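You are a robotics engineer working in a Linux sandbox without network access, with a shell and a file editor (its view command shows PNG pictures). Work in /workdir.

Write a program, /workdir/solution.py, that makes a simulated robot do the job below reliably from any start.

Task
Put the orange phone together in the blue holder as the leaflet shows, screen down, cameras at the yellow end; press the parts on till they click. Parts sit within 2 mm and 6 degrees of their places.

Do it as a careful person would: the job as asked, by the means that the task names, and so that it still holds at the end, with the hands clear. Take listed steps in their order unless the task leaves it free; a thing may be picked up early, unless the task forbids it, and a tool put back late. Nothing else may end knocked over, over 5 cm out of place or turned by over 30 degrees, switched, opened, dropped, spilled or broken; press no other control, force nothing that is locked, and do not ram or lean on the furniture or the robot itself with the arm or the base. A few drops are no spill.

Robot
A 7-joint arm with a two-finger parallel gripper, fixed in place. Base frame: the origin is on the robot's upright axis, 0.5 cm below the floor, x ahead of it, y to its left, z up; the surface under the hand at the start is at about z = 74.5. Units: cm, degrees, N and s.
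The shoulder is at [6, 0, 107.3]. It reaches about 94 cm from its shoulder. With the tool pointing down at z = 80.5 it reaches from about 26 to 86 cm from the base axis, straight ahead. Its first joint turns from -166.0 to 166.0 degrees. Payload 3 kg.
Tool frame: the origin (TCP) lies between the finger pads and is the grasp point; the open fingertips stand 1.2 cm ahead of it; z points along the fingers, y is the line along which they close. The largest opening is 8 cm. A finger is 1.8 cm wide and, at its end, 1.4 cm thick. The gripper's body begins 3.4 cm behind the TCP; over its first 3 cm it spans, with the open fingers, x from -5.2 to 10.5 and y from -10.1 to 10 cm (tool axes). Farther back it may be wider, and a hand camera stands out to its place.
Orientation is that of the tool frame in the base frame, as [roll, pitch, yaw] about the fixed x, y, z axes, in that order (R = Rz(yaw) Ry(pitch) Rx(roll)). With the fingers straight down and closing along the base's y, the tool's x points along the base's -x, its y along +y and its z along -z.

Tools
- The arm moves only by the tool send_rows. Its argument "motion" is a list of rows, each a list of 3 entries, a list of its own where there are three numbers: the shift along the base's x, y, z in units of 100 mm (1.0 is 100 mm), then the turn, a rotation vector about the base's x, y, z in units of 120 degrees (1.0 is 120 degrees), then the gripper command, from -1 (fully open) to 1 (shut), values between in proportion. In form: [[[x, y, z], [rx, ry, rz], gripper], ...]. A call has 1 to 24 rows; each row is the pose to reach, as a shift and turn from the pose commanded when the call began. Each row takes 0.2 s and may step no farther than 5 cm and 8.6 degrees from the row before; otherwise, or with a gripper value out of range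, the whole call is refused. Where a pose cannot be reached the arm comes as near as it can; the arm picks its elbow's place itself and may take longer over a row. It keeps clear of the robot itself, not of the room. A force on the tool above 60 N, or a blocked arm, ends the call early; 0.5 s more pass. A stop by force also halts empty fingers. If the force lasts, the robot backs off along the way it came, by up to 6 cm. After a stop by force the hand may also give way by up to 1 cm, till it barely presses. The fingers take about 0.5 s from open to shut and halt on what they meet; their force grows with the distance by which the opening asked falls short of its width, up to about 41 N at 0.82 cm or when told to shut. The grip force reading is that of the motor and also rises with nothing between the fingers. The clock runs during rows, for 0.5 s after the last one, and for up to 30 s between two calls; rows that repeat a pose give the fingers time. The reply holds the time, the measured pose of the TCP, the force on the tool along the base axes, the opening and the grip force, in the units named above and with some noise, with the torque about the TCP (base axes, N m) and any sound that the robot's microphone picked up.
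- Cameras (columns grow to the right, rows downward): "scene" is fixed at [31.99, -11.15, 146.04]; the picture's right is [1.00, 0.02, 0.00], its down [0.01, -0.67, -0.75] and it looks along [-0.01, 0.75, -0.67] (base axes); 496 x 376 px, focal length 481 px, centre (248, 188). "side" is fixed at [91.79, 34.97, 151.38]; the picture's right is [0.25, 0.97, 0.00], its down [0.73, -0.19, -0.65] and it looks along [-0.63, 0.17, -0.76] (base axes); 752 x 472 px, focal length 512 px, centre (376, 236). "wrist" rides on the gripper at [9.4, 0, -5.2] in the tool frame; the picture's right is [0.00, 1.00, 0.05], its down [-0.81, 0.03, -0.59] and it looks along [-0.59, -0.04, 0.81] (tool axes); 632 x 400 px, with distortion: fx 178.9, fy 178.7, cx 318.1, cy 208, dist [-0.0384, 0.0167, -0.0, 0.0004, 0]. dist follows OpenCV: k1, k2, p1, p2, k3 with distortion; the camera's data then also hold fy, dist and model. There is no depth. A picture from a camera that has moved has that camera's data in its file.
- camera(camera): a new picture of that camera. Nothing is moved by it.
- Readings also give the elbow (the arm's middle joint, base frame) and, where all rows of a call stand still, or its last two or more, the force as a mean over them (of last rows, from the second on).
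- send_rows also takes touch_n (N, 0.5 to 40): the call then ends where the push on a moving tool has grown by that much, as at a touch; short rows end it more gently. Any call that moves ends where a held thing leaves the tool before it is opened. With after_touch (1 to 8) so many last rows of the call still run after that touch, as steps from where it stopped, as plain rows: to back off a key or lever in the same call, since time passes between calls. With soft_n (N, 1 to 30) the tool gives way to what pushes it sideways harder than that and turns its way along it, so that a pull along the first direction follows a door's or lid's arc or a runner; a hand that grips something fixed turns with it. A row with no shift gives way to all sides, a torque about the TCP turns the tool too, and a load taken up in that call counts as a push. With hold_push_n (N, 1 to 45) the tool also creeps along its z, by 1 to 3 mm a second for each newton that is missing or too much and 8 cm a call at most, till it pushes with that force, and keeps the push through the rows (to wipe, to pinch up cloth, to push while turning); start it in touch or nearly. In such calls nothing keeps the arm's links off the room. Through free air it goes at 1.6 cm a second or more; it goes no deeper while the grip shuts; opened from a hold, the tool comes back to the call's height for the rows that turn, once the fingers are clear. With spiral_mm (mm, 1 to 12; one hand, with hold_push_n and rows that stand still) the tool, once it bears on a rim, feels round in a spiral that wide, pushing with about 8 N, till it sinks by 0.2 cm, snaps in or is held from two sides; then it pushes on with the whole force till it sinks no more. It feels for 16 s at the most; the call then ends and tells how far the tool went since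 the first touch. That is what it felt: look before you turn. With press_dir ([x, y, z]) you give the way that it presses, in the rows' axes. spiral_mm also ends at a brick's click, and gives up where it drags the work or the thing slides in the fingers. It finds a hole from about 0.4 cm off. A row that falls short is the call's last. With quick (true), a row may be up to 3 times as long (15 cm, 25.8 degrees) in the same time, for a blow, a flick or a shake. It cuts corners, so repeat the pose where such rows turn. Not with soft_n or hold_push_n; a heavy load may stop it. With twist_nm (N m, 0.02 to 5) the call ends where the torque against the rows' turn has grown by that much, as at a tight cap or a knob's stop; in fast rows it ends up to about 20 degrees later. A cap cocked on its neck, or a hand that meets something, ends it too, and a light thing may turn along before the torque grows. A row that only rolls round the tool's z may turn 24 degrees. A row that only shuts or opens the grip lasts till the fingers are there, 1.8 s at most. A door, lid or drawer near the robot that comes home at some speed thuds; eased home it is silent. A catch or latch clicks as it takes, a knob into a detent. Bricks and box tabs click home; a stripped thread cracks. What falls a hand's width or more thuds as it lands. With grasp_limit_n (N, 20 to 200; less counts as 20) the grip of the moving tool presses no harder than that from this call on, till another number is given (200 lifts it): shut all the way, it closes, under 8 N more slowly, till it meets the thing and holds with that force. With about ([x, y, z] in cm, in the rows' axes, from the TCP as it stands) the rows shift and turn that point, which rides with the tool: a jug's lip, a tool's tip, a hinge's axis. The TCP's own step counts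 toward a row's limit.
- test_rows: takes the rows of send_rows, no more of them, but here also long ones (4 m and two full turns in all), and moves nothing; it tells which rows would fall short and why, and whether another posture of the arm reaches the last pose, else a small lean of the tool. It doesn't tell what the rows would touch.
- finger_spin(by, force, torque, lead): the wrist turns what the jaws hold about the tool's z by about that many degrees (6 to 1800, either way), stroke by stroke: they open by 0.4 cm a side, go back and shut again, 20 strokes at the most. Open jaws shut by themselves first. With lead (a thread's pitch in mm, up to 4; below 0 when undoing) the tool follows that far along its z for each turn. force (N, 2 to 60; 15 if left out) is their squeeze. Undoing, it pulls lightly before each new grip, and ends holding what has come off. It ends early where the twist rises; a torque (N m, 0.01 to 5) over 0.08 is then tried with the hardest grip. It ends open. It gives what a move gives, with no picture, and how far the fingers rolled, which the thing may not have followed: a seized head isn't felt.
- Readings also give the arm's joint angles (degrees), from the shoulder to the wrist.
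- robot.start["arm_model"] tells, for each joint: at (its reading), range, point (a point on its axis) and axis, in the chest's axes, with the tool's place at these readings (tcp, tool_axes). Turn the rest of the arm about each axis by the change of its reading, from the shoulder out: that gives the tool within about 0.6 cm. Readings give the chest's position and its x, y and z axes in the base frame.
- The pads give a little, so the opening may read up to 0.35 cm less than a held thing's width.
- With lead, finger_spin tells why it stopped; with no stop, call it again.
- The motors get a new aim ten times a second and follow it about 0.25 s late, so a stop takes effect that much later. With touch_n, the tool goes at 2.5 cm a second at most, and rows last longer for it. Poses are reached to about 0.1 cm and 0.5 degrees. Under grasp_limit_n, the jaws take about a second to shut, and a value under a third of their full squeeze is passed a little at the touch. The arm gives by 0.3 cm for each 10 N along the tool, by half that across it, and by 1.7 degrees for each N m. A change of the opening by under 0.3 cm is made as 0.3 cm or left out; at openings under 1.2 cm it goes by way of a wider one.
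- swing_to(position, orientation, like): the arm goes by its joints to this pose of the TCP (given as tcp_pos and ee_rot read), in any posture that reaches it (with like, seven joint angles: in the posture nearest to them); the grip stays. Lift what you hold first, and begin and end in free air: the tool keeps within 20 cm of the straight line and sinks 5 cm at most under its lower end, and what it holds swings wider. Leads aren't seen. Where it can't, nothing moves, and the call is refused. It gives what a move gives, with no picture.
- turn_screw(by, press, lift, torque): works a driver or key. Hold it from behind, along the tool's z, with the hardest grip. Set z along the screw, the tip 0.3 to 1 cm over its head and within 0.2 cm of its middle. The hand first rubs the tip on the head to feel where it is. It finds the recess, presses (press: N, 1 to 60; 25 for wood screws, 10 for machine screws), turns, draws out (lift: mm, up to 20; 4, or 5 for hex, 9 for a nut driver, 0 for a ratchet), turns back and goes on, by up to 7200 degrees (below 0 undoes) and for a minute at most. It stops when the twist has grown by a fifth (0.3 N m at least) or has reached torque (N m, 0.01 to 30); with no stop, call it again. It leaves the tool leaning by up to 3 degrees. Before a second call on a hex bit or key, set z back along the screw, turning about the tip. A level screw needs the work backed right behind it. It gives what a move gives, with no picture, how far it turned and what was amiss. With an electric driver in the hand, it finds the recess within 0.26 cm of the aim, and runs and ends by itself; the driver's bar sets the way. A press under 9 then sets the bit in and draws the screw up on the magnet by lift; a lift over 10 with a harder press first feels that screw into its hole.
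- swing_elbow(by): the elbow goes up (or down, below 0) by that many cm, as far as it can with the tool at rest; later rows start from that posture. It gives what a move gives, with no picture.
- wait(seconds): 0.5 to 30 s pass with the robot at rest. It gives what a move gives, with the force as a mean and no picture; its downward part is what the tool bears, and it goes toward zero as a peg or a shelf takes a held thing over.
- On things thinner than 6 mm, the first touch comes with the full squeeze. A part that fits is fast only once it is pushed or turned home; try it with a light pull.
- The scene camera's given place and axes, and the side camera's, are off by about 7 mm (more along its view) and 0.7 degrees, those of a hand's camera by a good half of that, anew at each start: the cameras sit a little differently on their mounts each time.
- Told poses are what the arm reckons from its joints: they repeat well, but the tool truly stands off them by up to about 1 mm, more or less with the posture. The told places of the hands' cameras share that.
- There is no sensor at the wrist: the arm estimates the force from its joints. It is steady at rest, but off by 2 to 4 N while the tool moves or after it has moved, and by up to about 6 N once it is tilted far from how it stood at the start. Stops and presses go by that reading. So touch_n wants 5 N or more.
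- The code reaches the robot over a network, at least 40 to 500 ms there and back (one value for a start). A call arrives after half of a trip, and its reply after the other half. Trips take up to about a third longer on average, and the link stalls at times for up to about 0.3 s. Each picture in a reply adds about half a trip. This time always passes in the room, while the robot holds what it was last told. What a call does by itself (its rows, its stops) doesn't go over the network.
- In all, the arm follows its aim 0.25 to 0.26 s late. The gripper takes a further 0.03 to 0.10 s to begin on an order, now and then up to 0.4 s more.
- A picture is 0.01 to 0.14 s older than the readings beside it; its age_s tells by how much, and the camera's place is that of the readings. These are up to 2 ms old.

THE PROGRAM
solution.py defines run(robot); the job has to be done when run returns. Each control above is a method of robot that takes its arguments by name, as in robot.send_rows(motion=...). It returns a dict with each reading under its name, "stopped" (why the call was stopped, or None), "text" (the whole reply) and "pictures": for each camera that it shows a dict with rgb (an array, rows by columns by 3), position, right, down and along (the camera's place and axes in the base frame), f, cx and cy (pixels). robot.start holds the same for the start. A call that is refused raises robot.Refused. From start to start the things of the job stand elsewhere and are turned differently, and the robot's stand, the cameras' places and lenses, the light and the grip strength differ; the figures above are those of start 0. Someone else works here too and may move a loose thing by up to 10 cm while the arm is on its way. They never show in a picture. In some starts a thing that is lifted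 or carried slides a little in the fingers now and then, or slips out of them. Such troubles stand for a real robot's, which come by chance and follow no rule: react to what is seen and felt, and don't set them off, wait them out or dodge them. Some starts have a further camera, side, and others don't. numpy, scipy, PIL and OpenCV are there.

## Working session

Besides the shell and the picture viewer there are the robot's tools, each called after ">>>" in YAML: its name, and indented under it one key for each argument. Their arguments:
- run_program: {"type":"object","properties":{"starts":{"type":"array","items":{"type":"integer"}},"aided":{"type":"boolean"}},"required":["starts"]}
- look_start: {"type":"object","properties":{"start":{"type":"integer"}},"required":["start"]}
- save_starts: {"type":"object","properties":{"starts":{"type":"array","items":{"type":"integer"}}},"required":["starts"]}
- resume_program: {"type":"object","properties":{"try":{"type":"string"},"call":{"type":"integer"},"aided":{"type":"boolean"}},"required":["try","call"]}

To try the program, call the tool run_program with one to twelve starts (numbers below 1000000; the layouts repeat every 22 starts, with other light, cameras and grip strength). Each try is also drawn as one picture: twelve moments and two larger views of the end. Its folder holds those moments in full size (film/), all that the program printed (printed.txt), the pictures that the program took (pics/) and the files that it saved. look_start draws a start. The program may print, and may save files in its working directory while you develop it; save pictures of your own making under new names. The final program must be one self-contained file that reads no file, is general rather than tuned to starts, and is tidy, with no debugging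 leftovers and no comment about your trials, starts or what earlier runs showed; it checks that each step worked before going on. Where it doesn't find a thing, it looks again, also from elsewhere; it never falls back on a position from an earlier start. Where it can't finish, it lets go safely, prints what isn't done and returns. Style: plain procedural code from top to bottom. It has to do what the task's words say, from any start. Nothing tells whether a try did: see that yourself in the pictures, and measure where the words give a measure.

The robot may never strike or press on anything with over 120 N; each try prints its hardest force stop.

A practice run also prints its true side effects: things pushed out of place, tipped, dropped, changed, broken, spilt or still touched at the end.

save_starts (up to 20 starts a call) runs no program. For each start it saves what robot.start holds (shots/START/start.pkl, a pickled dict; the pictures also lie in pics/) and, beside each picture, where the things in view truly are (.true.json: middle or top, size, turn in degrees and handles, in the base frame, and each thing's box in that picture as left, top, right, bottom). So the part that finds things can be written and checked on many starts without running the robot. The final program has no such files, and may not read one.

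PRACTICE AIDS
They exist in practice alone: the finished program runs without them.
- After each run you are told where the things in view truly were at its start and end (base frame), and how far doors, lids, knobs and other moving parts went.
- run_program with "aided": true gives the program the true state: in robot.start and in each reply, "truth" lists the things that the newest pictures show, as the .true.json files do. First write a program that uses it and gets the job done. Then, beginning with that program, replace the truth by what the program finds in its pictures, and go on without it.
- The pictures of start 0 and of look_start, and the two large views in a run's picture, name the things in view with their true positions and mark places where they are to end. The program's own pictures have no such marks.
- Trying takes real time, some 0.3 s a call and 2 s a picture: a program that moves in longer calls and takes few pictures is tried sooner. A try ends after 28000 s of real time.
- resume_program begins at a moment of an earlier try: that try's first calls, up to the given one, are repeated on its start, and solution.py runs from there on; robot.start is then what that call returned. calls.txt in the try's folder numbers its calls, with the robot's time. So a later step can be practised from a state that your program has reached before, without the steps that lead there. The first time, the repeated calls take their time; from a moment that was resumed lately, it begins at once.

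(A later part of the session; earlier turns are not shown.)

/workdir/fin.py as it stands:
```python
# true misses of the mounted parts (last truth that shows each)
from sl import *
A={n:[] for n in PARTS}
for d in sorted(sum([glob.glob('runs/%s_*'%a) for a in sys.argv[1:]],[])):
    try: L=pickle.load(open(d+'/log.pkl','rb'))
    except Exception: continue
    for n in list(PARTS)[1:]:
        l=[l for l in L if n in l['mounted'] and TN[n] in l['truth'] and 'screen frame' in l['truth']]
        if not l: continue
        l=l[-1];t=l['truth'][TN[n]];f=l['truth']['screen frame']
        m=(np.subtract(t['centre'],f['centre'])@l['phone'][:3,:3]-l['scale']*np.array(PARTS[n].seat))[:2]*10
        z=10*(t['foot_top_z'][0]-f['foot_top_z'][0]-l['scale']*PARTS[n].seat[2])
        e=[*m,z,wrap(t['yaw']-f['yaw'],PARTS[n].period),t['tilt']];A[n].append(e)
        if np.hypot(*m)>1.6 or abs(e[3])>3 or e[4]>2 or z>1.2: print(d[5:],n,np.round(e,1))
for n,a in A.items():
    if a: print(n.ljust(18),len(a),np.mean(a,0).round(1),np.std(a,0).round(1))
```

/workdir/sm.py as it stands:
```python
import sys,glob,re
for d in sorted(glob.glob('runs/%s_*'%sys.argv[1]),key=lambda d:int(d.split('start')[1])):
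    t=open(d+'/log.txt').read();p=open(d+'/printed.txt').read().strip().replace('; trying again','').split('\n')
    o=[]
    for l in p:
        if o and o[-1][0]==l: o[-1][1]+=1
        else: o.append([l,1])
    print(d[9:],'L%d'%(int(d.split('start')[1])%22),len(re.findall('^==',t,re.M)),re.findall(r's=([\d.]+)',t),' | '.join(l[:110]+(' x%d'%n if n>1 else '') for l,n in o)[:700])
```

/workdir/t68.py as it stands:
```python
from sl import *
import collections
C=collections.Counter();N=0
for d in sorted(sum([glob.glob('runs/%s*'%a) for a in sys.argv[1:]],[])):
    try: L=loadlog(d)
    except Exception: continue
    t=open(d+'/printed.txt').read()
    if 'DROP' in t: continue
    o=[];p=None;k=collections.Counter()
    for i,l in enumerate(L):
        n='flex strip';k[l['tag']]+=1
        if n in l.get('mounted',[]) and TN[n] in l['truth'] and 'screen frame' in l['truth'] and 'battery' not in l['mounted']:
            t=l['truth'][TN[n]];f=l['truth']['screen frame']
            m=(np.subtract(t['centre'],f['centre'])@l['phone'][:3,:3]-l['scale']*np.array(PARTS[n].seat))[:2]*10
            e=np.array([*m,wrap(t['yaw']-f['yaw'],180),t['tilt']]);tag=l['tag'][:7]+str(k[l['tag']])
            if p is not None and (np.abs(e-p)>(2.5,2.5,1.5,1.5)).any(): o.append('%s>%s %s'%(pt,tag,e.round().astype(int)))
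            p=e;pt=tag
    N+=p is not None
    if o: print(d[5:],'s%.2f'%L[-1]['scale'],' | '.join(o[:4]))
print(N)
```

```bash
cd /workdir; python sm.py 080; python fin.py 080; python t68.py 080; cat f.sh
```

```text
start4010 L6 16 ['1.0173', '1.0150'] fingerprint reader: it is not in the fingers
start4011 L7 16 ['1.0718', '1.0655'] 
start4012 L8 16 ['0.9424', '0.9379'] 
start4013 L9 2 ['1.0748', '1.0721'] screen frame: it does not lie in its seat | charge board: it is not in the fingers x2 | charge board: the fingers met something beside it | charge board: it is not in the fingers x3 | charge board: the fingers met something beside it x2 | charge board: it is not in the fingers x3 | Not done: lost. Parts not in the phone: charge board, main board, flex strip, earpiece, memory module, heat sp
start4014 L10 17 ['1.0114', '1.0044'] flex strip: it lies beside its seat x2
start4015 L11 16 ['1.0788', '1.0737'] 
start4016 L12 16 ['0.9806', '0.9849'] 
start4017 L13 16 ['1.0283', '1.0268'] screen frame: it does not lie in its seat
start4018 L14 16 ['0.9569', '0.9515'] 
charge board       8 [ 0.1  0.2 -0.5  0.   0. ] [0.5 0.3 0.4 0.  0. ]
main board         8 [ 0.1 -0.1 -0.5  0.2  0. ] [0.3 0.3 0.4 0.4 0. ]
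flex strip         8 [ 0.2  0.1 -0.5  0.   0. ] [0.4 0.3 0.4 0.5 0. ]
earpiece           8 [ 0.  -0.   0.1  0.1  0. ] [0.5 0.3 0.3 0.8 0. ]
memory module      8 [-0.1  0.2  0.1  0.2  0. ] [0.5 0.3 0.3 0.7 0. ]
heat spreader      8 [0.2 0.2 0.1 0.5 0. ] [0.5 0.4 0.3 0.9 0. ]
large camera       8 [ 0.5 -0.4  0.1  0.1  0. ] [0.5 0.1 0.3 0.6 0. ]
small camera       8 [ 0.3 -0.   0.1 -0.4  0. ] [0.6 0.3 0.3 1.2 0. ]
loudspeaker        8 [-0.1  0.4  0.1  0.   0. ] [0.5 0.3 0.3 0.5 0. ]
vibration motor    8 [0.3 0.6 0.1 0.  0. ] [0.5 0.4 0.3 0.  0. ]
battery            8 [ 0.2  0.1 -0.5  0.   0. ] [0.4 0.3 0.4 0.5 0. ]
charging coil      8 [ 0.2  0.1 -0.4  0.1  0. ] [0.4 0.3 0.3 0.3 0. ]
back shell         8 [-0.  -0.  -0.5  0.1  0. ] [0.  0.  0.4 0.3 0. ]
fingerprint reader 8 [ 0.3 -0.2 -0.4  0.   0. ] [0.5 0.4 0.2 0.  0. ]
080_start4014 s1.00 p small2>p louds1 [2 1 3 1] | p louds2>p vibra1 [1 0 3 3] | l flex 6>p batte1 [-1 -1  0  0]
080_start4015 s1.07 h louds1>p louds2 [0 0 1 0]
8
sec(){ awk "/^== $2/{p=1} /^== /&&!/^== $2/{p=0} p" runs/${1/:/_start}/log.txt | cut -c1-170 | head -${3:-40}; }
br(){ grep -v "gf \|letgo\|phone \|sight\|  hand" | sed -E 's/ D~?[-0-9.]+\/[-0-9.]+//g' | cut -c1-170; }
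ll(){ br < $(ls -d runs/* | tail -1)/log.txt | grep -v "touch\|push\|snap" | cut -c1-140 | head -${1:-30}; }
```

```bash
cd /workdir && . ./f.sh; sec 080:4013 "charge board" 60 | br | cut -c1-220
```

```text
== charge board call 227 t 472.1 q3 32.6
  loc 44  U0.96/0.80 x0.37/0.30 U~0.99/0.82 (36.55 59.19 75.11) 143.7 tilt 0   T[36.6, 59.1] 144/0 z[75.0, 75.7]
    ! 244 ['heard: thud'] (36.61 59.15 76.37) 53.6
  take 245 off 0.6 -0.4 0.6 open 4.59/5.79 lean 0 wrist 171
  ** 249 charge board: it is not in the fingers
  loc 46  U0.17/0.24 x0.48/0.41 U~0.30/0.42 (36.79 55.15 74.68) -39.8 tilt 90   T[-127.4, -41.4] 49/0 z[-0.5, 0.1]
  loc 48  U0.28/0.37 x0.48/0.41 U~0.21/0.33 (33.50 67.01 75.27) -128.6 tilt 90   T[-127.4, -41.4] 49/0 z[-0.5, 0.1]
  loc 50  U0.25/0.33 x0.45/0.45 U~0.24/0.36 (31.35 62.25 75.60) 52.0 tilt 90   T[-127.4, -41.4] 49/0 z[-0.5, 0.1]
  loc 51  U0.18/0.31 x0.41/0.40 U~0.31/0.33 (31.45 62.09 75.83) 52.0 tilt 90   T[-127.4, -41.4] 49/0 z[-0.5, 0.1]
  loc 53  U0.38/0.40 x0.53/0.46 U~0.31/0.43 (33.40 63.84 75.60) -128.0 tilt 90   T[-127.4, -41.4] 49/0 z[-0.5, 0.1]
  loc 54  U0.30/0.39 x0.50/0.43 U~0.22/0.34 (33.11 66.38 75.77) -127.9 tilt 90   T[-127.4, -41.4] 49/0 z[-0.5, 0.1]
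  loc 56  U0.29/0.39 x0.46/0.39 U~0.23/0.37 (32.68 66.44 75.82) -127.8 tilt 90   T[-127.4, -41.4] 49/0 z[-0.5, 0.1]
  loc 58  U0.21/0.32 x0.36/0.29 U~0.26/0.29 (24.17 61.57 75.44) 141.8 tilt 90   T[-127.4, -41.4] 49/0 z[-0.5, 0.1]
  loc 60  U0.23/0.31 x0.34/0.40 U~0.31/0.37 (21.23 65.60 75.50) 54.7 tilt 90   T[-127.4, -41.4] 49/0 z[-0.5, 0.1]
  loc 62  U0.18/0.31 x0.32/0.31 U~0.19/0.29 (31.40 62.25 75.22) 53.5 tilt 90   T[-127.4, -41.4] 49/0 z[-0.5, 0.1]
  loc 64  U0.34/0.35 x0.38/0.31 U~0.46/0.32 (39.48 44.92 78.97) 154.5 tilt 39   T[-127.4, -41.4] 49/0 z[-0.5, 0.1]
  loc 66  U0.26/0.34 x0.46/0.40 U~0.08/0.18 (44.40 67.80 74.68) 140.1 tilt 90   T[-127.4, -41.4] 49/0 z[-0.5, 0.1]
  loc 68  U0.23/0.32 x0.61/0.54 U~0.26/0.33 (23.81 62.22 75.34) 141.6 tilt 90   T[-127.4, -41.4] 49/0 z[-0.5, 0.1]
  loc 69  U0.42/0.44 x0.15/0.08 U~0.37/0.35 (25.91 64.55 74.13) 141.9 tilt 0 miss 2.3 -20.1 -21.7 -179.9  T[-127.4, -41.4] 49/0 z[-0.5, 0.1]
  loc 71  U0.36/0.38 x0.49/0.42 U~0.20/0.31 (24.16 62.77 74.97) 141.8 tilt 90   T[-127.4, -41.4] 49/0 z[-0.5, 0.1]
  loc 73  U0.38/0.40 x0.49/0.42 U~0.36/0.42 (24.29 62.41 75.27) 141.8 tilt 90   T[-127.4, -41.4] 49/0 z[-0.5, 0.1]
  loc 75  U0.27/0.37 x0.34/0.33 U~0.17/0.26 (32.14 62.13 75.52) -128.0 tilt 90   T[-127.4, -41.4] 49/0 z[-0.5, 0.1]
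  loc 77  U0.25/0.34 x0.57/0.50 U~0.14/0.23 (29.81 64.92 78.09) 51.5 tilt 90   T[-127.4, -41.4] 49/0 z[-0.5, 0.1]
  loc 78  U0.21/0.27 x0.02/-0.00 U~0.08/0.20 (32.15 63.32 76.81) 42.6 tilt 0   T[-127.4, -41.4] 49/0 z[-0.5, 0.1]
  loc 80  U0.32/0.33 x0.39/0.32 U~-0.07/0.13 (45.48 42.09 75.69) 140.4 tilt 90   T[-127.4, -41.4] 49/0 z[-0.5, 0.1]
  loc 82  U0.30/0.33 x0.13/0.06 U~0.01/0.15 (39.06 48.75 74.47) 140.2 tilt 0   T[-127.4, -41.4] 49/0 z[-0.5, 0.1]
  loc 84  U0.18/0.34 x0.08/0.04 U~0.11/0.27 (28.03 76.80 74.75) 51.8 tilt 180   T[-127.4, -41.4] 49/0 z[-0.5, 0.1]
  loc 86  U0.20/0.30 x0.31/0.24 U~0.17/0.32 (32.25 67.94 78.06) 51.4 tilt 90   T[-127.4, -41.4] 49/0 z[-0.5, 0.1]
  loc 88  U0.30/0.38 x0.50/0.43 U~0.30/0.40 (36.05 69.78 75.38) -128.2 tilt 90   T[-127.4, -41.4] 49/0 z[-0.5, 0.1]
  loc 90  U0.18/0.33 x0.36/0.29 U~0.19/0.30 (56.91 55.05 75.45) 139.2 tilt 90   T[-127.4, -41.4] 49/0 z[-0.5, 0.1]
  loc 92  U0.38/0.35 x0.36/0.44 U~0.15/0.17 (55.45 66.47 74.64) 146.2 tilt 0   T[-127.4, -41.4] 49/0 z[-0.5, 0.1]
  loc 94  U0.26/0.35 x0.38/0.31 U~0.13/0.28 (33.63 76.51 77.62) 145.7 tilt 90   T[-127.4, -41.4] 49/0 z[-0.5, 0.1]
  take 430 off 0.6 0.4 -2.8 open 4.59/5.79 lean 18 wrist 158
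```

```bash
cd /workdir; . ./f.sh; sec 080:4013 "charge board" 12; sed -n 228,252p runs/080_start4013/calls.txt | cut -c1-260
```

```text
== charge board call 227 t 472.1 q3 32.6
  phone 43 0.2 0.0 0.03 share 0.97
  loc 44  U0.96/0.80 D0.22/0.22 x0.37/0.30 U~0.99/0.82 D~-0.14/-0.15 (36.55 59.19 75.11) 143.7 tilt 0   T[36.6, 59.1] 144/0 z[75.0, 75.7]
    ! 244 ['heard: thud'] (36.61 59.15 76.37) 53.6
  take 245 off 0.6 -0.4 0.6 open 4.59/5.79 lean 0 wrist 171
  letgo 245 119.7 3.7 -11.3 [2.4, -1.1, 1.2]
   gf [(4.59, 0.1), (4.59, 0.2), (5.7, 0.1), (5.7, 0.1)]
  ** 249 charge board: it is not in the fingers
  phone 45 -0.1 -0.0 0.02 share 0.97
  loc 46  U0.17/0.24 D-0.03/0.12 x0.48/0.41 U~0.30/0.42 D~0.25/0.25 (36.79 55.15 74.68) -39.8 tilt 90   T[-127.4, -41.4] 49/0 z[-0.5, 0.1]
  sight 47 0.47 (32.2 63.6) 0.45 (38.1 68.3) 0.72 (35.6 68.1)
  loc 48  U0.28/0.37 D0.19/0.19 x0.48/0.41 U~0.21/0.33 D~-0.02/-0.02 (33.50 67.01 75.27) -128.6 tilt 90   T[-127.4, -41.4] 49/0 z[-0.5, 0.1]
228 479.5 s send_rows
229 479.7 s camera
230 481.3 s send_rows
231 481.4 s camera
232 486.3 s send_rows
233 488.1 s send_rows
234 488.3 s camera
235 489.9 s send_rows
236 490.1 s camera
237 500.4 s send_rows
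238 502.2 s send_rows
239 504.3 s send_rows
240 505.4 s send_rows
241 506.5 s send_rows
242 507.7 s send_rows
243 508.8 s send_rows
244 510.1 s send_rows
245 511.3 s send_rows
246 512.4 s send_rows
247 513.5 s send_rows
248 514.7 s send_rows
249 516.8 s send_rows
250 521.5 s send_rows
251 523.4 s send_rows
252 523.5 s camera
```

```bash
cd /workdir && cat src/5_motion.py; cat devlog.py
```

```text
# ---------------------------------------------------------------------------
# Moving the hand
# ---------------------------------------------------------------------------

def tool_pose(reading):
    pose = make_pose(reading["tcp_pos"])
    pose[:3, :3] = Rotation.from_euler("xyz", reading["ee_rot"], degrees=True).as_matrix()
    return pose


def hand_pose(position, heading, lean=(0, 0, 0)):
    """The fingers point down and the camera looks toward heading; then the hand leans."""
    return make_pose(position, lean) @ level_pose((0, 0, 0), heading) @ np.diag([-1, 1, -1, 1])


def heading_and_lean(pose):
    lean = unit(np.cross((0, 0, -1), pose[:3, 2])) * tilt_of(pose)
    return yaw_of(make_pose(turn=-lean) @ pose) + 180, lean


def bearing(job, position):
    offset = position - job.shoulder
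    return np.degrees(np.arctan2(offset[..., 1], offset[..., 0]))


def wrist_turn(job, pose):
    """The hand's heading, counted from the way that the arm points."""
    middle = np.mean(WRIST_RANGE)
    return wrap(heading_and_lean(pose)[0] - bearing(job, pose[:3, 3]) - middle) + middle


def outward_lean(job, position, angle):
    return direction(bearing(job, position) - 90) * angle


def leaflet_gap(job, pose):
    """How far the hand stays from the leaflet; for one pose or an array of them."""
    if job.leaflet is None:
        return np.inf
    local = relative(job.leaflet, pose)
    x, _, z = np.moveaxis(local[..., :3, :3] @ HAND_CORNERS.T + local[..., :3, 3:], -2, 0)
    return np.maximum(z, np.abs(x) - LEAFLET_HALF_WIDTH).min(-1)


def stretch(job, pose):
    """The distance from the shoulder to the wrist; for one pose or an array of them."""
    axis = pose[..., :3, 2]
    flange = pose[..., :3, 3] - HAND_LENGTH * axis - job.shoulder
    across = np.linalg.norm(np.cross(flange, axis), axis=-1)
    return np.hypot((flange * axis).sum(-1), across - WRIST_OFFSET)


def overreach(job, pose):
    """By how much a pose is too far for the arm or too near; for one pose or an array of them.

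    The wrist bends back only so far, so a hand that leans outward can't come as near.
    """
    outward = (unit((pose[..., :3, 3] - job.shoulder)[..., :2]) * pose[..., :2, 2]).sum(-1)
    span, least = stretch(job, pose), np.maximum(ARM_SPAN[0], 9 + np.degrees(np.arcsin(outward)))
    return np.maximum(span - ARM_SPAN[1], least - span)


def can_reach(job, pose, gap=1.0):
    return (overreach(job, pose) < 0 and leaflet_gap(job, pose) > gap
            and WRIST_RANGE[0] < wrist_turn(job, pose) < WRIST_RANGE[1])


def path(job, start, end, step):
    """Poses from start to end, a row apart; the wrist turns the way that it has room for."""
    (heading, lean), (last_heading, last_lean) = heading_and_lean(start), heading_and_lean(end)
    shift, tip = end[:3, 3] - start[:3, 3], last_lean - lean
    turn = (wrist_turn(job, end) - wrist_turn(job, start)
            + wrap(bearing(job, end[:3, 3]) - bearing(job, start[:3, 3])))
    count = int(max(np.linalg.norm(shift) / step, (abs(turn) + np.linalg.norm(tip)) / 7.5)) + 1
    return [hand_pose(start[:3, 3] + share * shift, heading + share * turn, lean + share * tip)
            for share in np.arange(1, count + 1) / count]


def listen(job, reply):
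    """Count the catches that click shut, and those that pop open again."""
    clicks = reply["text"].count("snap") + reply["text"].count("click")
    job.clicks += clicks
    job.catches += clicks - reply["text"].count("pop")
    return reply


def send(job, steps, **options):
    """Run rows, each given as (shift, turn) from the present aim."""
    grip = 1 - 2 * min(job.opening / FULL_OPENING, 1)
    rows = [[list(np.divide(shift, 10)), list(np.divide(turn, 120)), grip] for shift, turn in steps]
    job.reading = job.robot.send_rows(motion=rows, **options)
    job.pose = tool_pose(job.reading)
    listen(job, job.reading)
    held = job.holding
    if held and not 0.97 * held.least - 0.32 < job.reading["opening"] < 1.01 * held.width + 0.2:
        job.holding = None
        raise Trouble("it is not in the fingers")


def follow(job, poses, **options):
    """Go through these poses, a row for each. False if something stopped the hand."""
    for start in range(0, len(poses), 20):
        send(job, [(pose[:3, 3] - job.pose[:3, 3], turn_between(job.pose, pose))
                   for pose in path(job, job.pose, poses[start], 4) + poses[start + 1:start + 20]],
             **options)
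        if job.reading["stopped"] or "out of reach" in job.reading["text"]:
            return False
    return True


def move(job, target, step=3.0, rest=0, **options):
    """Go straight to a pose. False if something stopped the hand."""
    return follow(job, path(job, job.pose, target, step) + [target] * rest, **options)


def settle(job, target, tolerance=(0.03, 0.03, 0.06)):
    """Take out the error that the friction in the joints leaves after a move."""
    for _ in range(4):
        if (np.all(np.abs(target[:3, 3] - job.pose[:3, 3]) < tolerance)
                or not move(job, target, rest=1)):
            return


def shift(job, *shifts):
    """Shift the aim by each of these in turn, all counted from where it is now."""
    send(job, [(step, np.zeros(3)) for step in shifts])


def set_opening(job, opening):
    job.opening = opening
    shift(job, np.zeros(3), np.zeros(3))


def above_parts(job, pose):
    """The pose, raised if need be until the hand clears everything on the table."""
    return raised(pose, max(0, job.clear_height - apply(pose, HAND_CORNERS)[:, 2].min()))


def draw_up(job, height=0):
    """Raise the hand until it clears all that is on the table. Caught fingers are shut first."""
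    target = above_parts(job, raised(job.pose, height))
    for attempt in range(4):
        if distance(job.pose, target) < 0.3 or move(job, target, step=0.5, touch_n=CAUGHT):
            return
        if attempt:
            set_opening(job, 0)
    raise Trouble("the fingers are caught")


def go_round_leaflet(job, end):
    """Go to a pose, by a way nearer to the robot if need be. False if the hand was stopped."""
    start = job.pose
    needed = min(leaflet_gap(job, start), leaflet_gap(job, end), 2.0) - 0.2
    stops = [start, end]
    for detour in (4, 8, 14, 20):
        if all(leaflet_gap(job, pose) > needed and stretch(job, pose) < ARM_SPAN[1] + 0.3
               for a, b in zip(stops, stops[1:]) for pose in path(job, a, b, 2.0)):
            break
        stops = [start, *(make_pose(-detour * direction(bearing(job, pose[:3, 3]))) @ pose
                          for pose in (start, end)), end]
    return all(np.allclose(stop[:3], job.pose[:3], rtol=0, atol=(0.02, 0.02, 0.02, 0.3))
               or move(job, stop, rest=1) for stop in stops[1:])


def swing_to_lookout(job):
    """Swing the arm into its best posture, with the elbow on top."""
    job.reading = job.robot.swing_to(
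        position=list(job.lookout[:3, 3]),
        orientation=list(Rotation.from_matrix(job.lookout[:3, :3]).as_euler("xyz", degrees=True)),
        like=[bearing(job, job.lookout[:3, 3]), 0, 0, 130, 0, 50, 0])
    job.pose = tool_pose(job.reading)


def travel(job, target, opening):
    """Go to above a pose, clear of the parts. An arm that has got twisted is first set right."""
    draw_up(job)
    job.opening = opening
    if abs(job.reading["joint angles"][2]) > TWISTED:
        go_round_leaflet(job, job.lookout)
        swing_to_lookout(job)
    if not go_round_leaflet(job, above_parts(job, target)):
        raise Trouble("the hand was stopped on its way")


def downward(job):
    """The way to aim for a straight push down, as the loaded arm gives way outward."""
    return -0.3 * direction(bearing(job, job.pose[:3, 3])) - (0, 0, 1)


def feel_down(job, target):
    """Go down to a pose, or until the hand touches something. True at a touch."""
    return not move(job, target, step=0.15, touch_n=7)


def hide_hand(view, pose, opening):
    """Mark the fingertips, the links that carry them and the hand's body as in the way."""
    for side, (inner, outer, front) in product((-1, 1), FINGER_STEPS):
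        hide_box(view, pose, (-1, side * (opening / 2 + inner), -4),
                 (1, side * (opening / 2 + outer), front))
    hide_box(view, pose, (-3, -12, -9), (3, 12, -3.2))


def take_view(job):
    """A picture of the wrist camera; shrunk if its lens is long, so that pixels count alike."""
    picture = listen(job, job.robot.camera(camera="wrist"))["pictures"]["wrist"]
    view = make_view(picture, job.correction, min(1, LONGEST_FOCUS / picture["f"]))
    view.image *= job.white_balance
    hide_hand(view, job.pose, job.reading["opening"])
    return view


def viewpoint(job, point, heading, back, height, aside):
    """The hand pose that has the camera behind, above and beside a point; None if out of reach."""
    offset = aside * direction(heading + 90) - back * direction(heading) + (0, 0, height)
    for angle in range(0, 41, 4):
        pose = hand_pose((0, 0, 0), heading, outward_lean(job, point, angle))
        swing = outward_lean(job, point, max(angle / 2, angle - job.view_to_spare))
        pose[:3, 3] = apply(make_pose(point, swing), offset) - pose[:3, :3] @ job.camera
        pose = above_parts(job, pose)
        if can_reach(job, pose):
            return pose
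    return None


def look_at(job, point, heading, back, height, asides=(0,)):
    """Take views of a point, from as near to the wanted heading as the arm can."""
    for further, turn in product((0, 4, 8), sorted(range(-165, 181, 15), key=abs)):
        poses = [viewpoint(job, point, heading + turn, back + further, height + further, aside)
                 for aside in asides]
        if all(pose is not None for pose in poses):
            views = []
            for pose in poses:
                travel(job, pose, FULL_OPENING)
                views.append(take_view(job))
            return views
    return []


def look_closely(job, point, heading, radius):
    """Two views from the left and the right that show everything within radius of a point."""
    aside = 2.8 + 0.15 * radius
    return look_at(job, point, heading, 2.5 + 0.85 * radius, 8 + 0.5 * radius, (-aside, aside))


# ---- development logging ----
import pickle, time
LOG=[];TXT=open('log.txt','w')
def say(*a): print(*a,file=TXT,flush=True)
def pk(v): return SimpleNamespace(**dict(vars(v),unknown=None,image=cv2.imencode('.png',np.clip(v.image,0,255).astype(np.uint8))[1],clear=np.packbits(v.clear>0)))
def keep(job,tag,views,**k): LOG.append(dict(tag=tag,views=[pk(v) for v in views],scale=job.scale,tool=job.pose,phone=job.phone,mounted=list(job.mounted),truth=D.truth,call=D.calls,**k));return len(LOG)-1
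def mm(a): return ' '.join('%.1f'%(10*x) for x in a)
def ps(P): return '(%.2f %.2f %.2f) %.1f'%(*P[:3,3],yaw_of(P))
def tru(name):
    t=[t for n,t in D.truth.items() if all(w in n for w in name.split())]
    return ' T%s %.0f/%.0f z%s'%(t[0]['centre'][:2],t[0]['yaw'],t[0]['tilt'],t[0]['foot_top_z']) if t else ''
D=SimpleNamespace(truth={},views=[],calls=0,tr='',job=None,states={})
def hook(f):
    old=globals()[f.__name__[2:]]
    globals()[f.__name__[2:]]=lambda *a,**k:f(old,*a,**k)
@hook
def h_take_view(old,job):
    v=old(job);D.views.append(v);D.views=D.views[-14:];return v
@hook
def h_send(old,job,steps,**k):
    try: old(job,steps,**k)
    finally: sent(job)
def sent(job):
    t=job.reading['text'];D.job=job;D.gf=getattr(D,'gf',[])[-4:]+[(job.reading['opening'],job.reading['grasp_force'])]
    x=[l[:60] for l in t.split('\n') if l.startswith('heard') or 'reach' in l or (l.startswith('stopped') and 'as much as' not in l)]
    D.q3=max(getattr(D,'q3',0),abs(job.reading['joint angles'][2]))
    if x: say('    !',D.calls,x,ps(job.pose))
    if 'passed its limit' in t: import traceback;say('    FORCE',t[t.index('passed its limit'):][:60],job.reading['opening'],[f.name for f in traceback.extract_stack() if f.name[:2] not in('h_','<l')][-6:-1])
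    D.tr+=' %.0f/%.0f:%.1f'%(job.reading['contact_force'][2],np.dot(job.reading['contact_force'],direction(bearing(job,job.pose[:3,3]))),(job.pose[2,3]-getattr(D,'z',0))*10)
@hook
def h_fit_camera(old,views,name,scale,guess):
    r=old(views,name,scale,guess);say('cal',keep(D.job,'c '+name,views,name=name,pose=r[2]),name,'%.2f s=%.4f'%r[:2],ps(r[2]),r[3][:3,3].round(2),turn_between(np.eye(4),r[3]).round(2),'f',views[0].focal[0]);return r
@hook
def h_explanations(old,job,views,name,ways,centre,tilted):
    r=old(job,views,name,ways,centre,tilted);D.iv=views,centre[:3,3]
    D.ex+=''.join(' %s%s%.2f/%.2f'%('UDxy'[WAYS_UP.index(w)],'~'*tilted,m,c) for w,(m,c,_) in zip(ways,r));return r
@hook
def h_inspect(old,job,name,*a):
    D.ex='';D.iv=[],None;r=old(job,name,*a);m,t=miss_of(job,name,r[1])
    say('  loc',keep(job,'l '+name,D.iv[0],name=name,pose=r[1],args=(job.scale,D.iv[1])),D.ex,ps(r[1]),'tilt %.0f'%np.degrees(np.arccos(np.clip(r[1][2,2],-1,1))),('miss '+mm(m)+' %.1f'%t) if np.linalg.norm(m)<3 else '',tru(name));return r
@hook
def h_measure_phone(old,job,name):
    P=job.phone
    try: return old(job,name)
    finally: d=relative(P,job.phone);say('  phone',keep(job,'p '+name,D.views[-2:],name=name,pose=seat_of(job,name)),mm(d[:2,3]),'%.2f'%yaw_of(d),'share %.2f'%D.share)
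@hook
def h_fit(old,*a):
    r=old(*a);D.share=r[0];return r
@hook
def h_sightings(old,job,view,spot,*a):
    r=old(job,view,spot,*a)
    if r: i=keep(job,'s '+r[0][1],D.views[-1:],name=r[0][1],pose=max(r,key=first)[2],spot=spot,holder=job.holder)
    if 0<len(r)<6: say('  sight',i,*['%.2f (%.1f %.1f)'%(c,*P[:2,3]) for c,_,P in r])
    return r
@hook
def h_survey(old,job):
    old(job);say('survey',{n:ps(p) for n,p in job.places.items()});say('leaflet',ps(relative(job.holder,job.leaflet)))
@hook
def h_take(old,job,plan):
    D.plan=plan;D.before=None
    try: D.plan=old(job,plan);D.before=take_view(job);return D.plan
    finally: say('  take',D.calls,'off',mm((job.pose-plan.pick)[:3,3]),'open %.2f/%.2f'%(job.reading['opening'],plan.width),'lean %.0f wrist %.0f'%(tilt_of(plan.pick),wrist_turn(job,plan.pick)));D.tp=job.pose
@hook
def h_put_in(old,job,name,plan):
    before,after=D.before,take_view(job)
    a=fit([before],DRAWINGS[name],job.scale,D.tp@plan.held,(.02,.2,.02,2,.5,2));b=fit([after],DRAWINGS[name],job.scale,job.pose@plan.held,(.02,.2,.02,2,.5,2))
    o=''
    for (q,P),T in ((a,D.tp),(b,job.pose)): d=relative(T@plan.held,P);o+=' | %.2f y%.1f r%.1f'%(q,10*d[1,3],turn_between(np.eye(4),d)[0])
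    say('  hand',keep(job,'h '+name,[before,after],name=name,pose=job.pose@plan.held,poses=[D.tp@plan.held,job.pose@plan.held],held=plan.held),o,ps(job.pose@plan.held),tru(name))
    return old(job,name,plan)
@hook
def h_let_go(old,job):
    say('  letgo',D.calls,mm(job.phone[:3,:3].T@(job.pose-D.plan.put)[:3,3]),job.reading['contact_force']);D.gf=[];old(job);say('   gf',D.gf)
@hook
def h_touch(old,job,*a):
    r=old(job,*a);say('  touch',D.calls,mm([r]),'lean %.0f'%tilt_of(job.pose));return r
@hook
def h_nudge(old,job,*a):
    D.tr='';old(job,*a);say('  nudge',D.calls,D.tr)
_print=print
def print(*a,**k):
    _print(*a,**k)
    if not k: _print('  **',D.calls,*a,file=TXT,flush=True)
@hook
def h_wiggle(old,job,*a):
    z=job.pose[2,3];old(job,*a);say('  wiggle',a,mm([job.pose[2,3]-z]))
@hook
def h_fingertip_pose(old,*a):
    r=old(*a);D.z=r[2,3];D.fp=r;return r
@hook
def h_push(old,job,*a):
    D.tr='';z=job.pose[2,3];r=old(job,*a);say('  push',D.calls,D.tr);return r
@hook
def h_find(old,job,name):
    D.states[D.calls]=(D.calls,pickle.dumps({k:v for k,v in vars(job).items() if k not in('robot','reading','bare_spots')}));return old(job,name)
@hook
def h_mount(old,job,name):
    say('==',name,'call',D.calls,'t',job.reading['t'],'q3',getattr(D,'q3',0));D.q3=0;D.states[name]=(D.calls,pickle.dumps({k:v for k,v in vars(job).items() if k not in('robot','reading','bare_spots')}));D.states['bare']=np.float16(job.bare_spots[job.bare_spots[:,2]>.7])
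    return old(job,name)
class Counting:
    def __init__(s,r): s.r=r;s.start=r.start;s.Refused=r.Refused
    def __getattr__(s,n):
        def f(**k):
            D.calls+=1;r=getattr(s.r,n)(**k)
            if n=='camera': D.truth={t['name']:t for t in r.get('truth') or []}
            return r
        return f
@hook
def h_run(old,robot):
    try: (resume if 'resume' in globals() else old)(Counting(robot))
    finally: pickle.dump(LOG,open('log.pkl','wb'));pickle.dump(D.states,open('states.pkl','wb'));say('cpu',time.process_time())
@hook
def h_find(old,job,name):
    try: return old(job,name)
    except Trouble as t:
        if 'not found' in str(t): say('  LOST',name,tru(name));raise job.robot.Refused('lost')
        raise
@hook
def h_straighten(old,job,name):
    D.st=1
    try: old(job,name)
    finally: D.st=0
@hook
def h_locate(old,views,name,*a):
    r=old(views,name,*a)
    if getattr(D,'st',0):
        m,t=miss_of(D.job,name,r[2]);T=[t for n,t in D.truth.items() if all(w in n for w in name.split())];f=D.truth.get('screen frame')
        say('  seat %s: %.2f/%.2f'%(name,*r[:2]),mm(m),'%.1f'%t,*(['T',mm((np.subtract(T[0]['centre'],f['centre'])@D.job.phone[:3,:3]-D.job.scale*np.array(PARTS[name].seat))[:2]),wrap(T[0]['yaw']-f['yaw'],PARTS[name].period),T[0]['tilt']] if T and f else []))
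    return r
@hook
def h_close_catches(old,job):
    c=D.calls;r=old(job)
    if D.calls>c: print('re-pressed',job.mounted[-1],open_catches(job),r)
    return r
@hook
def h_swing_to_lookout(old,job):
    a=job.reading['joint angles'];P=job.pose;old(job);say('  SWING',D.calls,ps(P),a,job.reading['joint angles'])
@hook
def h_shove(old,job,name,pose):
    D.tr=''
    try: old(job,name,pose)
    finally: say('  SHOVE',D.calls,ps(pose),'->',ps(job.places[name]),D.tr)
```

```bash
cd /workdir; sed -n 235,420p src/7_work.py | head -5; grep -n "def " src/7_work.py | sed -n 1,200p | tr '\n' ';' | cut -c1-3000; echo; grep -n -A12 '"charge board"' src/1_head.py; ls runs/080_start4013 runs/080_start4013/film | head -40
```

```text
    """Points under the hand and its fingertips, as they close on something this wide."""
    tips = [(x, side * (width / 2 + y), TIP) for side in (-1, 1)
            for x in (-0.85, -0.3, 0.3, 0.85) for y in (0.1, 0.7, 1.3, 1.9)]
    return apply(pose, np.concatenate([tips, HAND_BODY]))

10:def seat_of(job, name):;14:def miss_of(job, name, pose):;20:def phone_drawing(names):;26:def measure_phone(job, name):;37:def ground_under(job, name, pose):;42:def explanations(job, views, name, ways, place, tilted):;73:def inspect(job, name, guess, margin):;98:def confirm(job, name, guess):;111:def credit(sighting):;118:def survey(job):;134:def search_table(job, name, last, spacing):;139:    def promise(match):;161:def find(job, name):;179:def grip_pose(y, z, lean, roll=0):;187:def fingertip_pose(job, point, yaw):;197:def fixtures(job):;206:def other_parts(job, name):;212:def height_above(job, things, points, margin=0):;229:def clearance(job, name, points, margin=0):;234:def underside(pose, width):;241:def plan_to_seat(job, name, pose):;257:def clutter(views, points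):;264:def free_spot(job, radius):;276:def grip_places(job, name, way, hemmed_in):;297:def best_leaning(job, name, pose, spot, turn, along, low, width, least):;322:def plan_to_table(job, name, pose):;344:def footprint(job, name):;351:def shoving_pose(job, point, heading):;364:def shoving_poses(job, ground, size, yaw):;383:def tightness(job, name, pose):;394:def obstruction(job, name, points, way):;399:def plan_shove(job, name, pose):;426:def swung_to(job, pose, points):;435:def summed_risk(risk, start):;446:def way_back(total, cell):;455:def safest_route(job, name, plan):;493:def close_on(job, plan):;503:def take(job, plan):;529:def wiggle(job, radius):;535:def put_in(job, name, plan):;549:def put_down(job, plan):;555:def roll_over(job, name, plan):;572:def let_go(job):;588:def shove(job, name, pose):;609:def carry(job, name, pose, aside=False):;641:def set_aside(job, name):;654:def touch(job, place, press):;666:def push(job, force):;685:def sideways_misses(job, name, pose):;691:def nudge(job, name, pose):;712:def lies_within(job, name, pose, shift_limit, turn_limit):;717:def straighten(job, name):;731:def is_seen_in_seat(job, name):;736:def press_home(job, name):;753:def open_catches(job):;757:def close_catches(job):;775:def mount(job, name):;801:def mount_battery(job):;816:def assemble(job):;830:def run(robot):;

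63:    "charge board": (
64-        Patch(0, 0, 5.4, 2.2, 0.5, 0.24, BLUE, 0.24),
65-        disc(-1.525, -0.27, 1.5, 0.34, STEEL),
66-        disc(-1.525, -0.27, 1.3, 0.34, BLUE),
67-        Patch(1.56, -0.28, 1.9, 1.7, 0, 0.34, STEEL, sharp=False),
68-        Patch(1.56, -0.28, 1.7, 1.5, 0, 0.34, BLUE, sharp=False),
69-        Patch(0, 0.65, 1.4, 0.65, 0, 0.3, NAVY, sharp=False),
70-        Patch(0, 0.65, 0.72, 0.16, 0, 0.24, GOLD),
71-        Patch(0, -0.77, 0.85, 0.65, 0, 0.57, STEEL, sharp=False)),
72-    "main board": (
73-        Patch(0, 0, 5.4, 4.4, 0.5, 0.24, GREEN, 0.24),
74-        *socket(-1.72, 1.22, 1.3, 1.3), *socket(-0.15, 1.22, 1.1, 1.1),
75-        *socket(1.68, 1.22, 1.5, 0.9), *socket(-1.11, -0.5, 2.4, 1.4),
runs/080_start4013:
calls.txt
film
film.png
log.pkl
log.txt
pics
printed.txt
solution.py
states.pkl

runs/080_start4013/film:
00_0s.png
01_131s.png
02_395s.png
03_1191s.png
04_1825s.png
05_2783s.png
06_3822s.png
07_4700s.png
08_5779s.png
09_7874s.png
10_9688s.png
11_11696s.png
```

```bash
cd /workdir && cat t61.py; cat sl.py; python t61.py 080:4013:44
```

```text
from sl import *
T=[]
for a in sys.argv[1:]:
    r,i=a.rsplit(':',1);L=loadlog(r);l=L[int(i)]
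    for v in views(l)[:2]:
        im=np.clip(v.image,0,255).astype(np.uint8);im=cv2.resize(im,(632,400));cv2.putText(im,r+' '+l['name'],(5,15),0,.5,(255,0,0));T.append(im)
cv2.imwrite('v/a.png',np.vstack([np.hstack(T[i:i+2]) for i in range(0,len(T),2)])[...,::-1])
import sys,glob,re
from ld import *
def unpk(v):
    if v.image.ndim<3:
        v.image=cv2.imdecode(v.image,1).astype(np.float32);v.clear=np.unpackbits(v.clear,count=v.image[...,0].size).reshape(v.image.shape[:2]).astype(np.float32)
    v.unknown=np.ones_like(v.clear)
    return v
def loadlog(d):
    d=d if d.startswith('runs') else glob.glob('runs/'+d.replace(':','_start')+('' if ':' in d else '*'))[0]
    L=pickle.load(open(d+'/log.pkl','rb'))
    return L
def views(l): return [unpk(v) for v in l['views']]
def crop(v,P,n,s,size=400,draw=True,R=None,drawing=None,DP=None):
    r=R or max(radius_of(n)*1.15,1.8)
    c=project(v,apply(P,face_of(DRAWINGS[n])));d=(P[:3,3]-v.pose[:3,3])@v.pose[:3,2];h=r/d*v.focal[0]*1.15;k=size/2/h
    M=np.array([[k,0,size/2-k*c[0]],[0,k,size/2-k*c[1]]])
    im=cv2.warpAffine(np.uint8(255*(bgr(v)/255.)**.75),M,(size,size),flags=cv2.INTER_CUBIC)
    if draw:
        pts,nr,walls,_=edge_model(drawing or DRAWINGS[n]);Q=P if DP is None else DP
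        f=((v.pose[:3,3]-apply(Q,pts*s))*(nr@Q[:3,:3].T)).sum(1)>0;pts=pts-np.outer(walls*f,(0,0,1))
        for p in project(v,apply(Q,pts*s))@M[:,:2].T+M[:,2]: cv2.circle(im,(int(p[0]*16),int(p[1]*16)),8,(255,0,255),-1,cv2.LINE_AA,4)
    return im
if __name__=='__main__':
    ims=[];lab=[];items=[]
    for a in sys.argv[1:]:
        if re.match(r'0\d\d(:\d+)?$',a): L=loadlog(a);continue
        I=[int(x) for x in a.split(',')] if a[0].isdigit() else [i for i,l in enumerate(L) if re.search(a,l['tag'])]
        items+=[(i,L[i],k,v) for i in I for k,v in enumerate(views(L[i]))]
    n=len(items);cols=2 if n<=4 else 3 if n<=6 else 4 if n<=12 else 6 if n<=24 else 8
    for i,l,k,v in items:
        P=l['poses'][k] if 'poses' in l else l['pose'];ph=l['tag'][0]=='p'
        ims.append(crop(v,P,l['name'],l['scale'],1260//cols,R=3.5 if ph else None,drawing=phone_drawing(l['mounted']) if ph else None,DP=l['phone'] if ph else None));lab.append(f"{i} {l['tag']}")
    mont(ims,cols,'v/a.png',1,lab)
```

View /workdir/v/a.png

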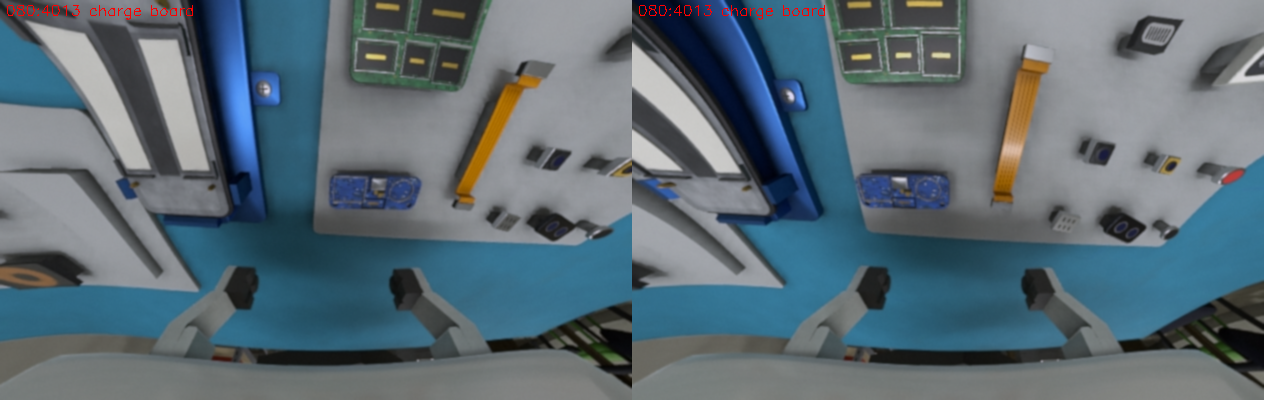

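```bash
cd /workdir; sed -n 175,256p src/7_work.py; grep -h "thud" -B1 -A1 runs/0[5-8]*/log.txt | grep -A1 thud | grep -B1 "take" | cut -c1-140 | head -40
```

```text
Plan = namedtuple("Plan", "pick put held width least")


def grip_pose(y, z, lean, roll=0):
    """The hand closing along x, with the fingertips about y and their lowest edge at z."""
    pose = hand_pose((0, 0, 0), 90, (lean, roll, 0))
    rise = FINGER_HALF_WIDTH * abs(np.sin(np.radians(lean)))
    pose[:3, 3] = (0, y + np.clip(lean / 30, -0.5, 0.5), z + rise) - TIP * pose[:3, 2]
    return pose


def fingertip_pose(job, point, yaw):
    """The hand with its fingertips on a point; if it has to lean, then with their lower edge."""
    for lean in (0, *range(4, 31, 2)):
        pose = hand_pose((0, 0, 0), yaw + 90, lean * direction(yaw))
        pose[:3, 3] = point - pose[:3, :3] @ (FINGER_HALF_WIDTH * (lean > 0), 0, TIP)
        if can_reach(job, raised(pose, -1)):
            return pose
    raise Trouble("the fingertips do not reach there")


def fixtures(job):
    """The holder, the phone in it and the posts on their plates: a pose and a drawing for each."""
    posts = [(pose, [Patch(0, 0, 0.65 * edge.width, 0.75 * edge.length, 0, -0.05, GREY),
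                     Patch(0, 0, edge.width + 3, edge.length + 3, 0, -1.1, GREY)])
             for name, pose in job.posts.items() for edge in DRAWINGS[name][:1]]
    return [(job.holder, DRAWINGS["holder"] + HOLDER_LUGS),
            (job.phone, phone_drawing(job.mounted)), *posts]


def other_parts(job, name):
    """The loose parts but for this one: a pose and a drawing for each."""
    return [(pose, DRAWINGS[other]) for other, pose in job.places.items()
            if other not in (name, *job.mounted)]


def height_above(job, things, points, margin=0):
    """How high points are above these things, or else above the table."""
    heights = points[..., 2] - job.table
    for pose, patches in things:
        reach = max([np.hypot(abs(patch.x) + patch.width / 2, abs(patch.y) + patch.length / 2)
                     for patch in patches], default=0) + 2 * margin
        near = np.hypot(*(points[..., axis] - pose[axis, 3] for axis in (0, 1))) < job.scale * reach
        x, y, z = apply(np.linalg.inv(pose), points[near]).T / job.scale
        lowest = heights[near]
        for patch in patches:
            over = ((np.abs(x - patch.x) < patch.width / 2 + margin)
                    & (np.abs(y - patch.y) < patch.length / 2 + margin))
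            lowest = np.where(over, np.minimum(lowest, job.scale * (z - patch.z)), lowest)
        heights[near] = lowest
    return heights


def clearance(job, name, points, margin=0):
    """How far a set of points stays above all that is known to be on the table, but one part."""
    return height_above(job, fixtures(job) + other_parts(job, name), points, margin).min(-1)


def underside(pose, width):
    """Points under the hand and its fingertips, as they close on something this wide."""
    tips = [(x, side * (width / 2 + y), TIP) for side in (-1, 1)
            for x in (-0.85, -0.3, 0.3, 0.85) for y in (0.1, 0.7, 1.3, 1.9)]
    return apply(pose, np.concatenate([tips, HAND_BODY]))


def plan_to_seat(job, name, pose):
    """A grip that takes a part straight to its seat, as upright as can be; None if none does."""
    if way_up(pose) != UPRIGHT:
        return None
    part, seat = PARTS[name], seat_of(job, name)
    width = job.scale * DRAWINGS[name][0].width
    grips = [grip_pose(*job.scale * np.array(part.grip), lean) for lean in range(0, 31, 2)]
    for grip in [grip for grip in grips if can_reach(job, seat @ grip)][:3]:
        picks = [pose @ level_pose((0, 0, 0), turn) @ grip
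                 for turn in range(0, 360, max(part.period, 15))]
        for pick in sorted(picks, key=lambda pick: abs(wrist_turn(job, pick))):
            if can_reach(job, pick) and clearance(job, name, underside(pick, width)) > -0.1:
                return Plan(pick, seat @ grip, np.linalg.inv(grip), width, width)
    return None


    ! 244 ['heard: thud'] (36.61 59.15 76.37) 53.6
  take 245 off 0.6 -0.4 0.6 open 4.59/5.79 lean 0 wrist 171
```

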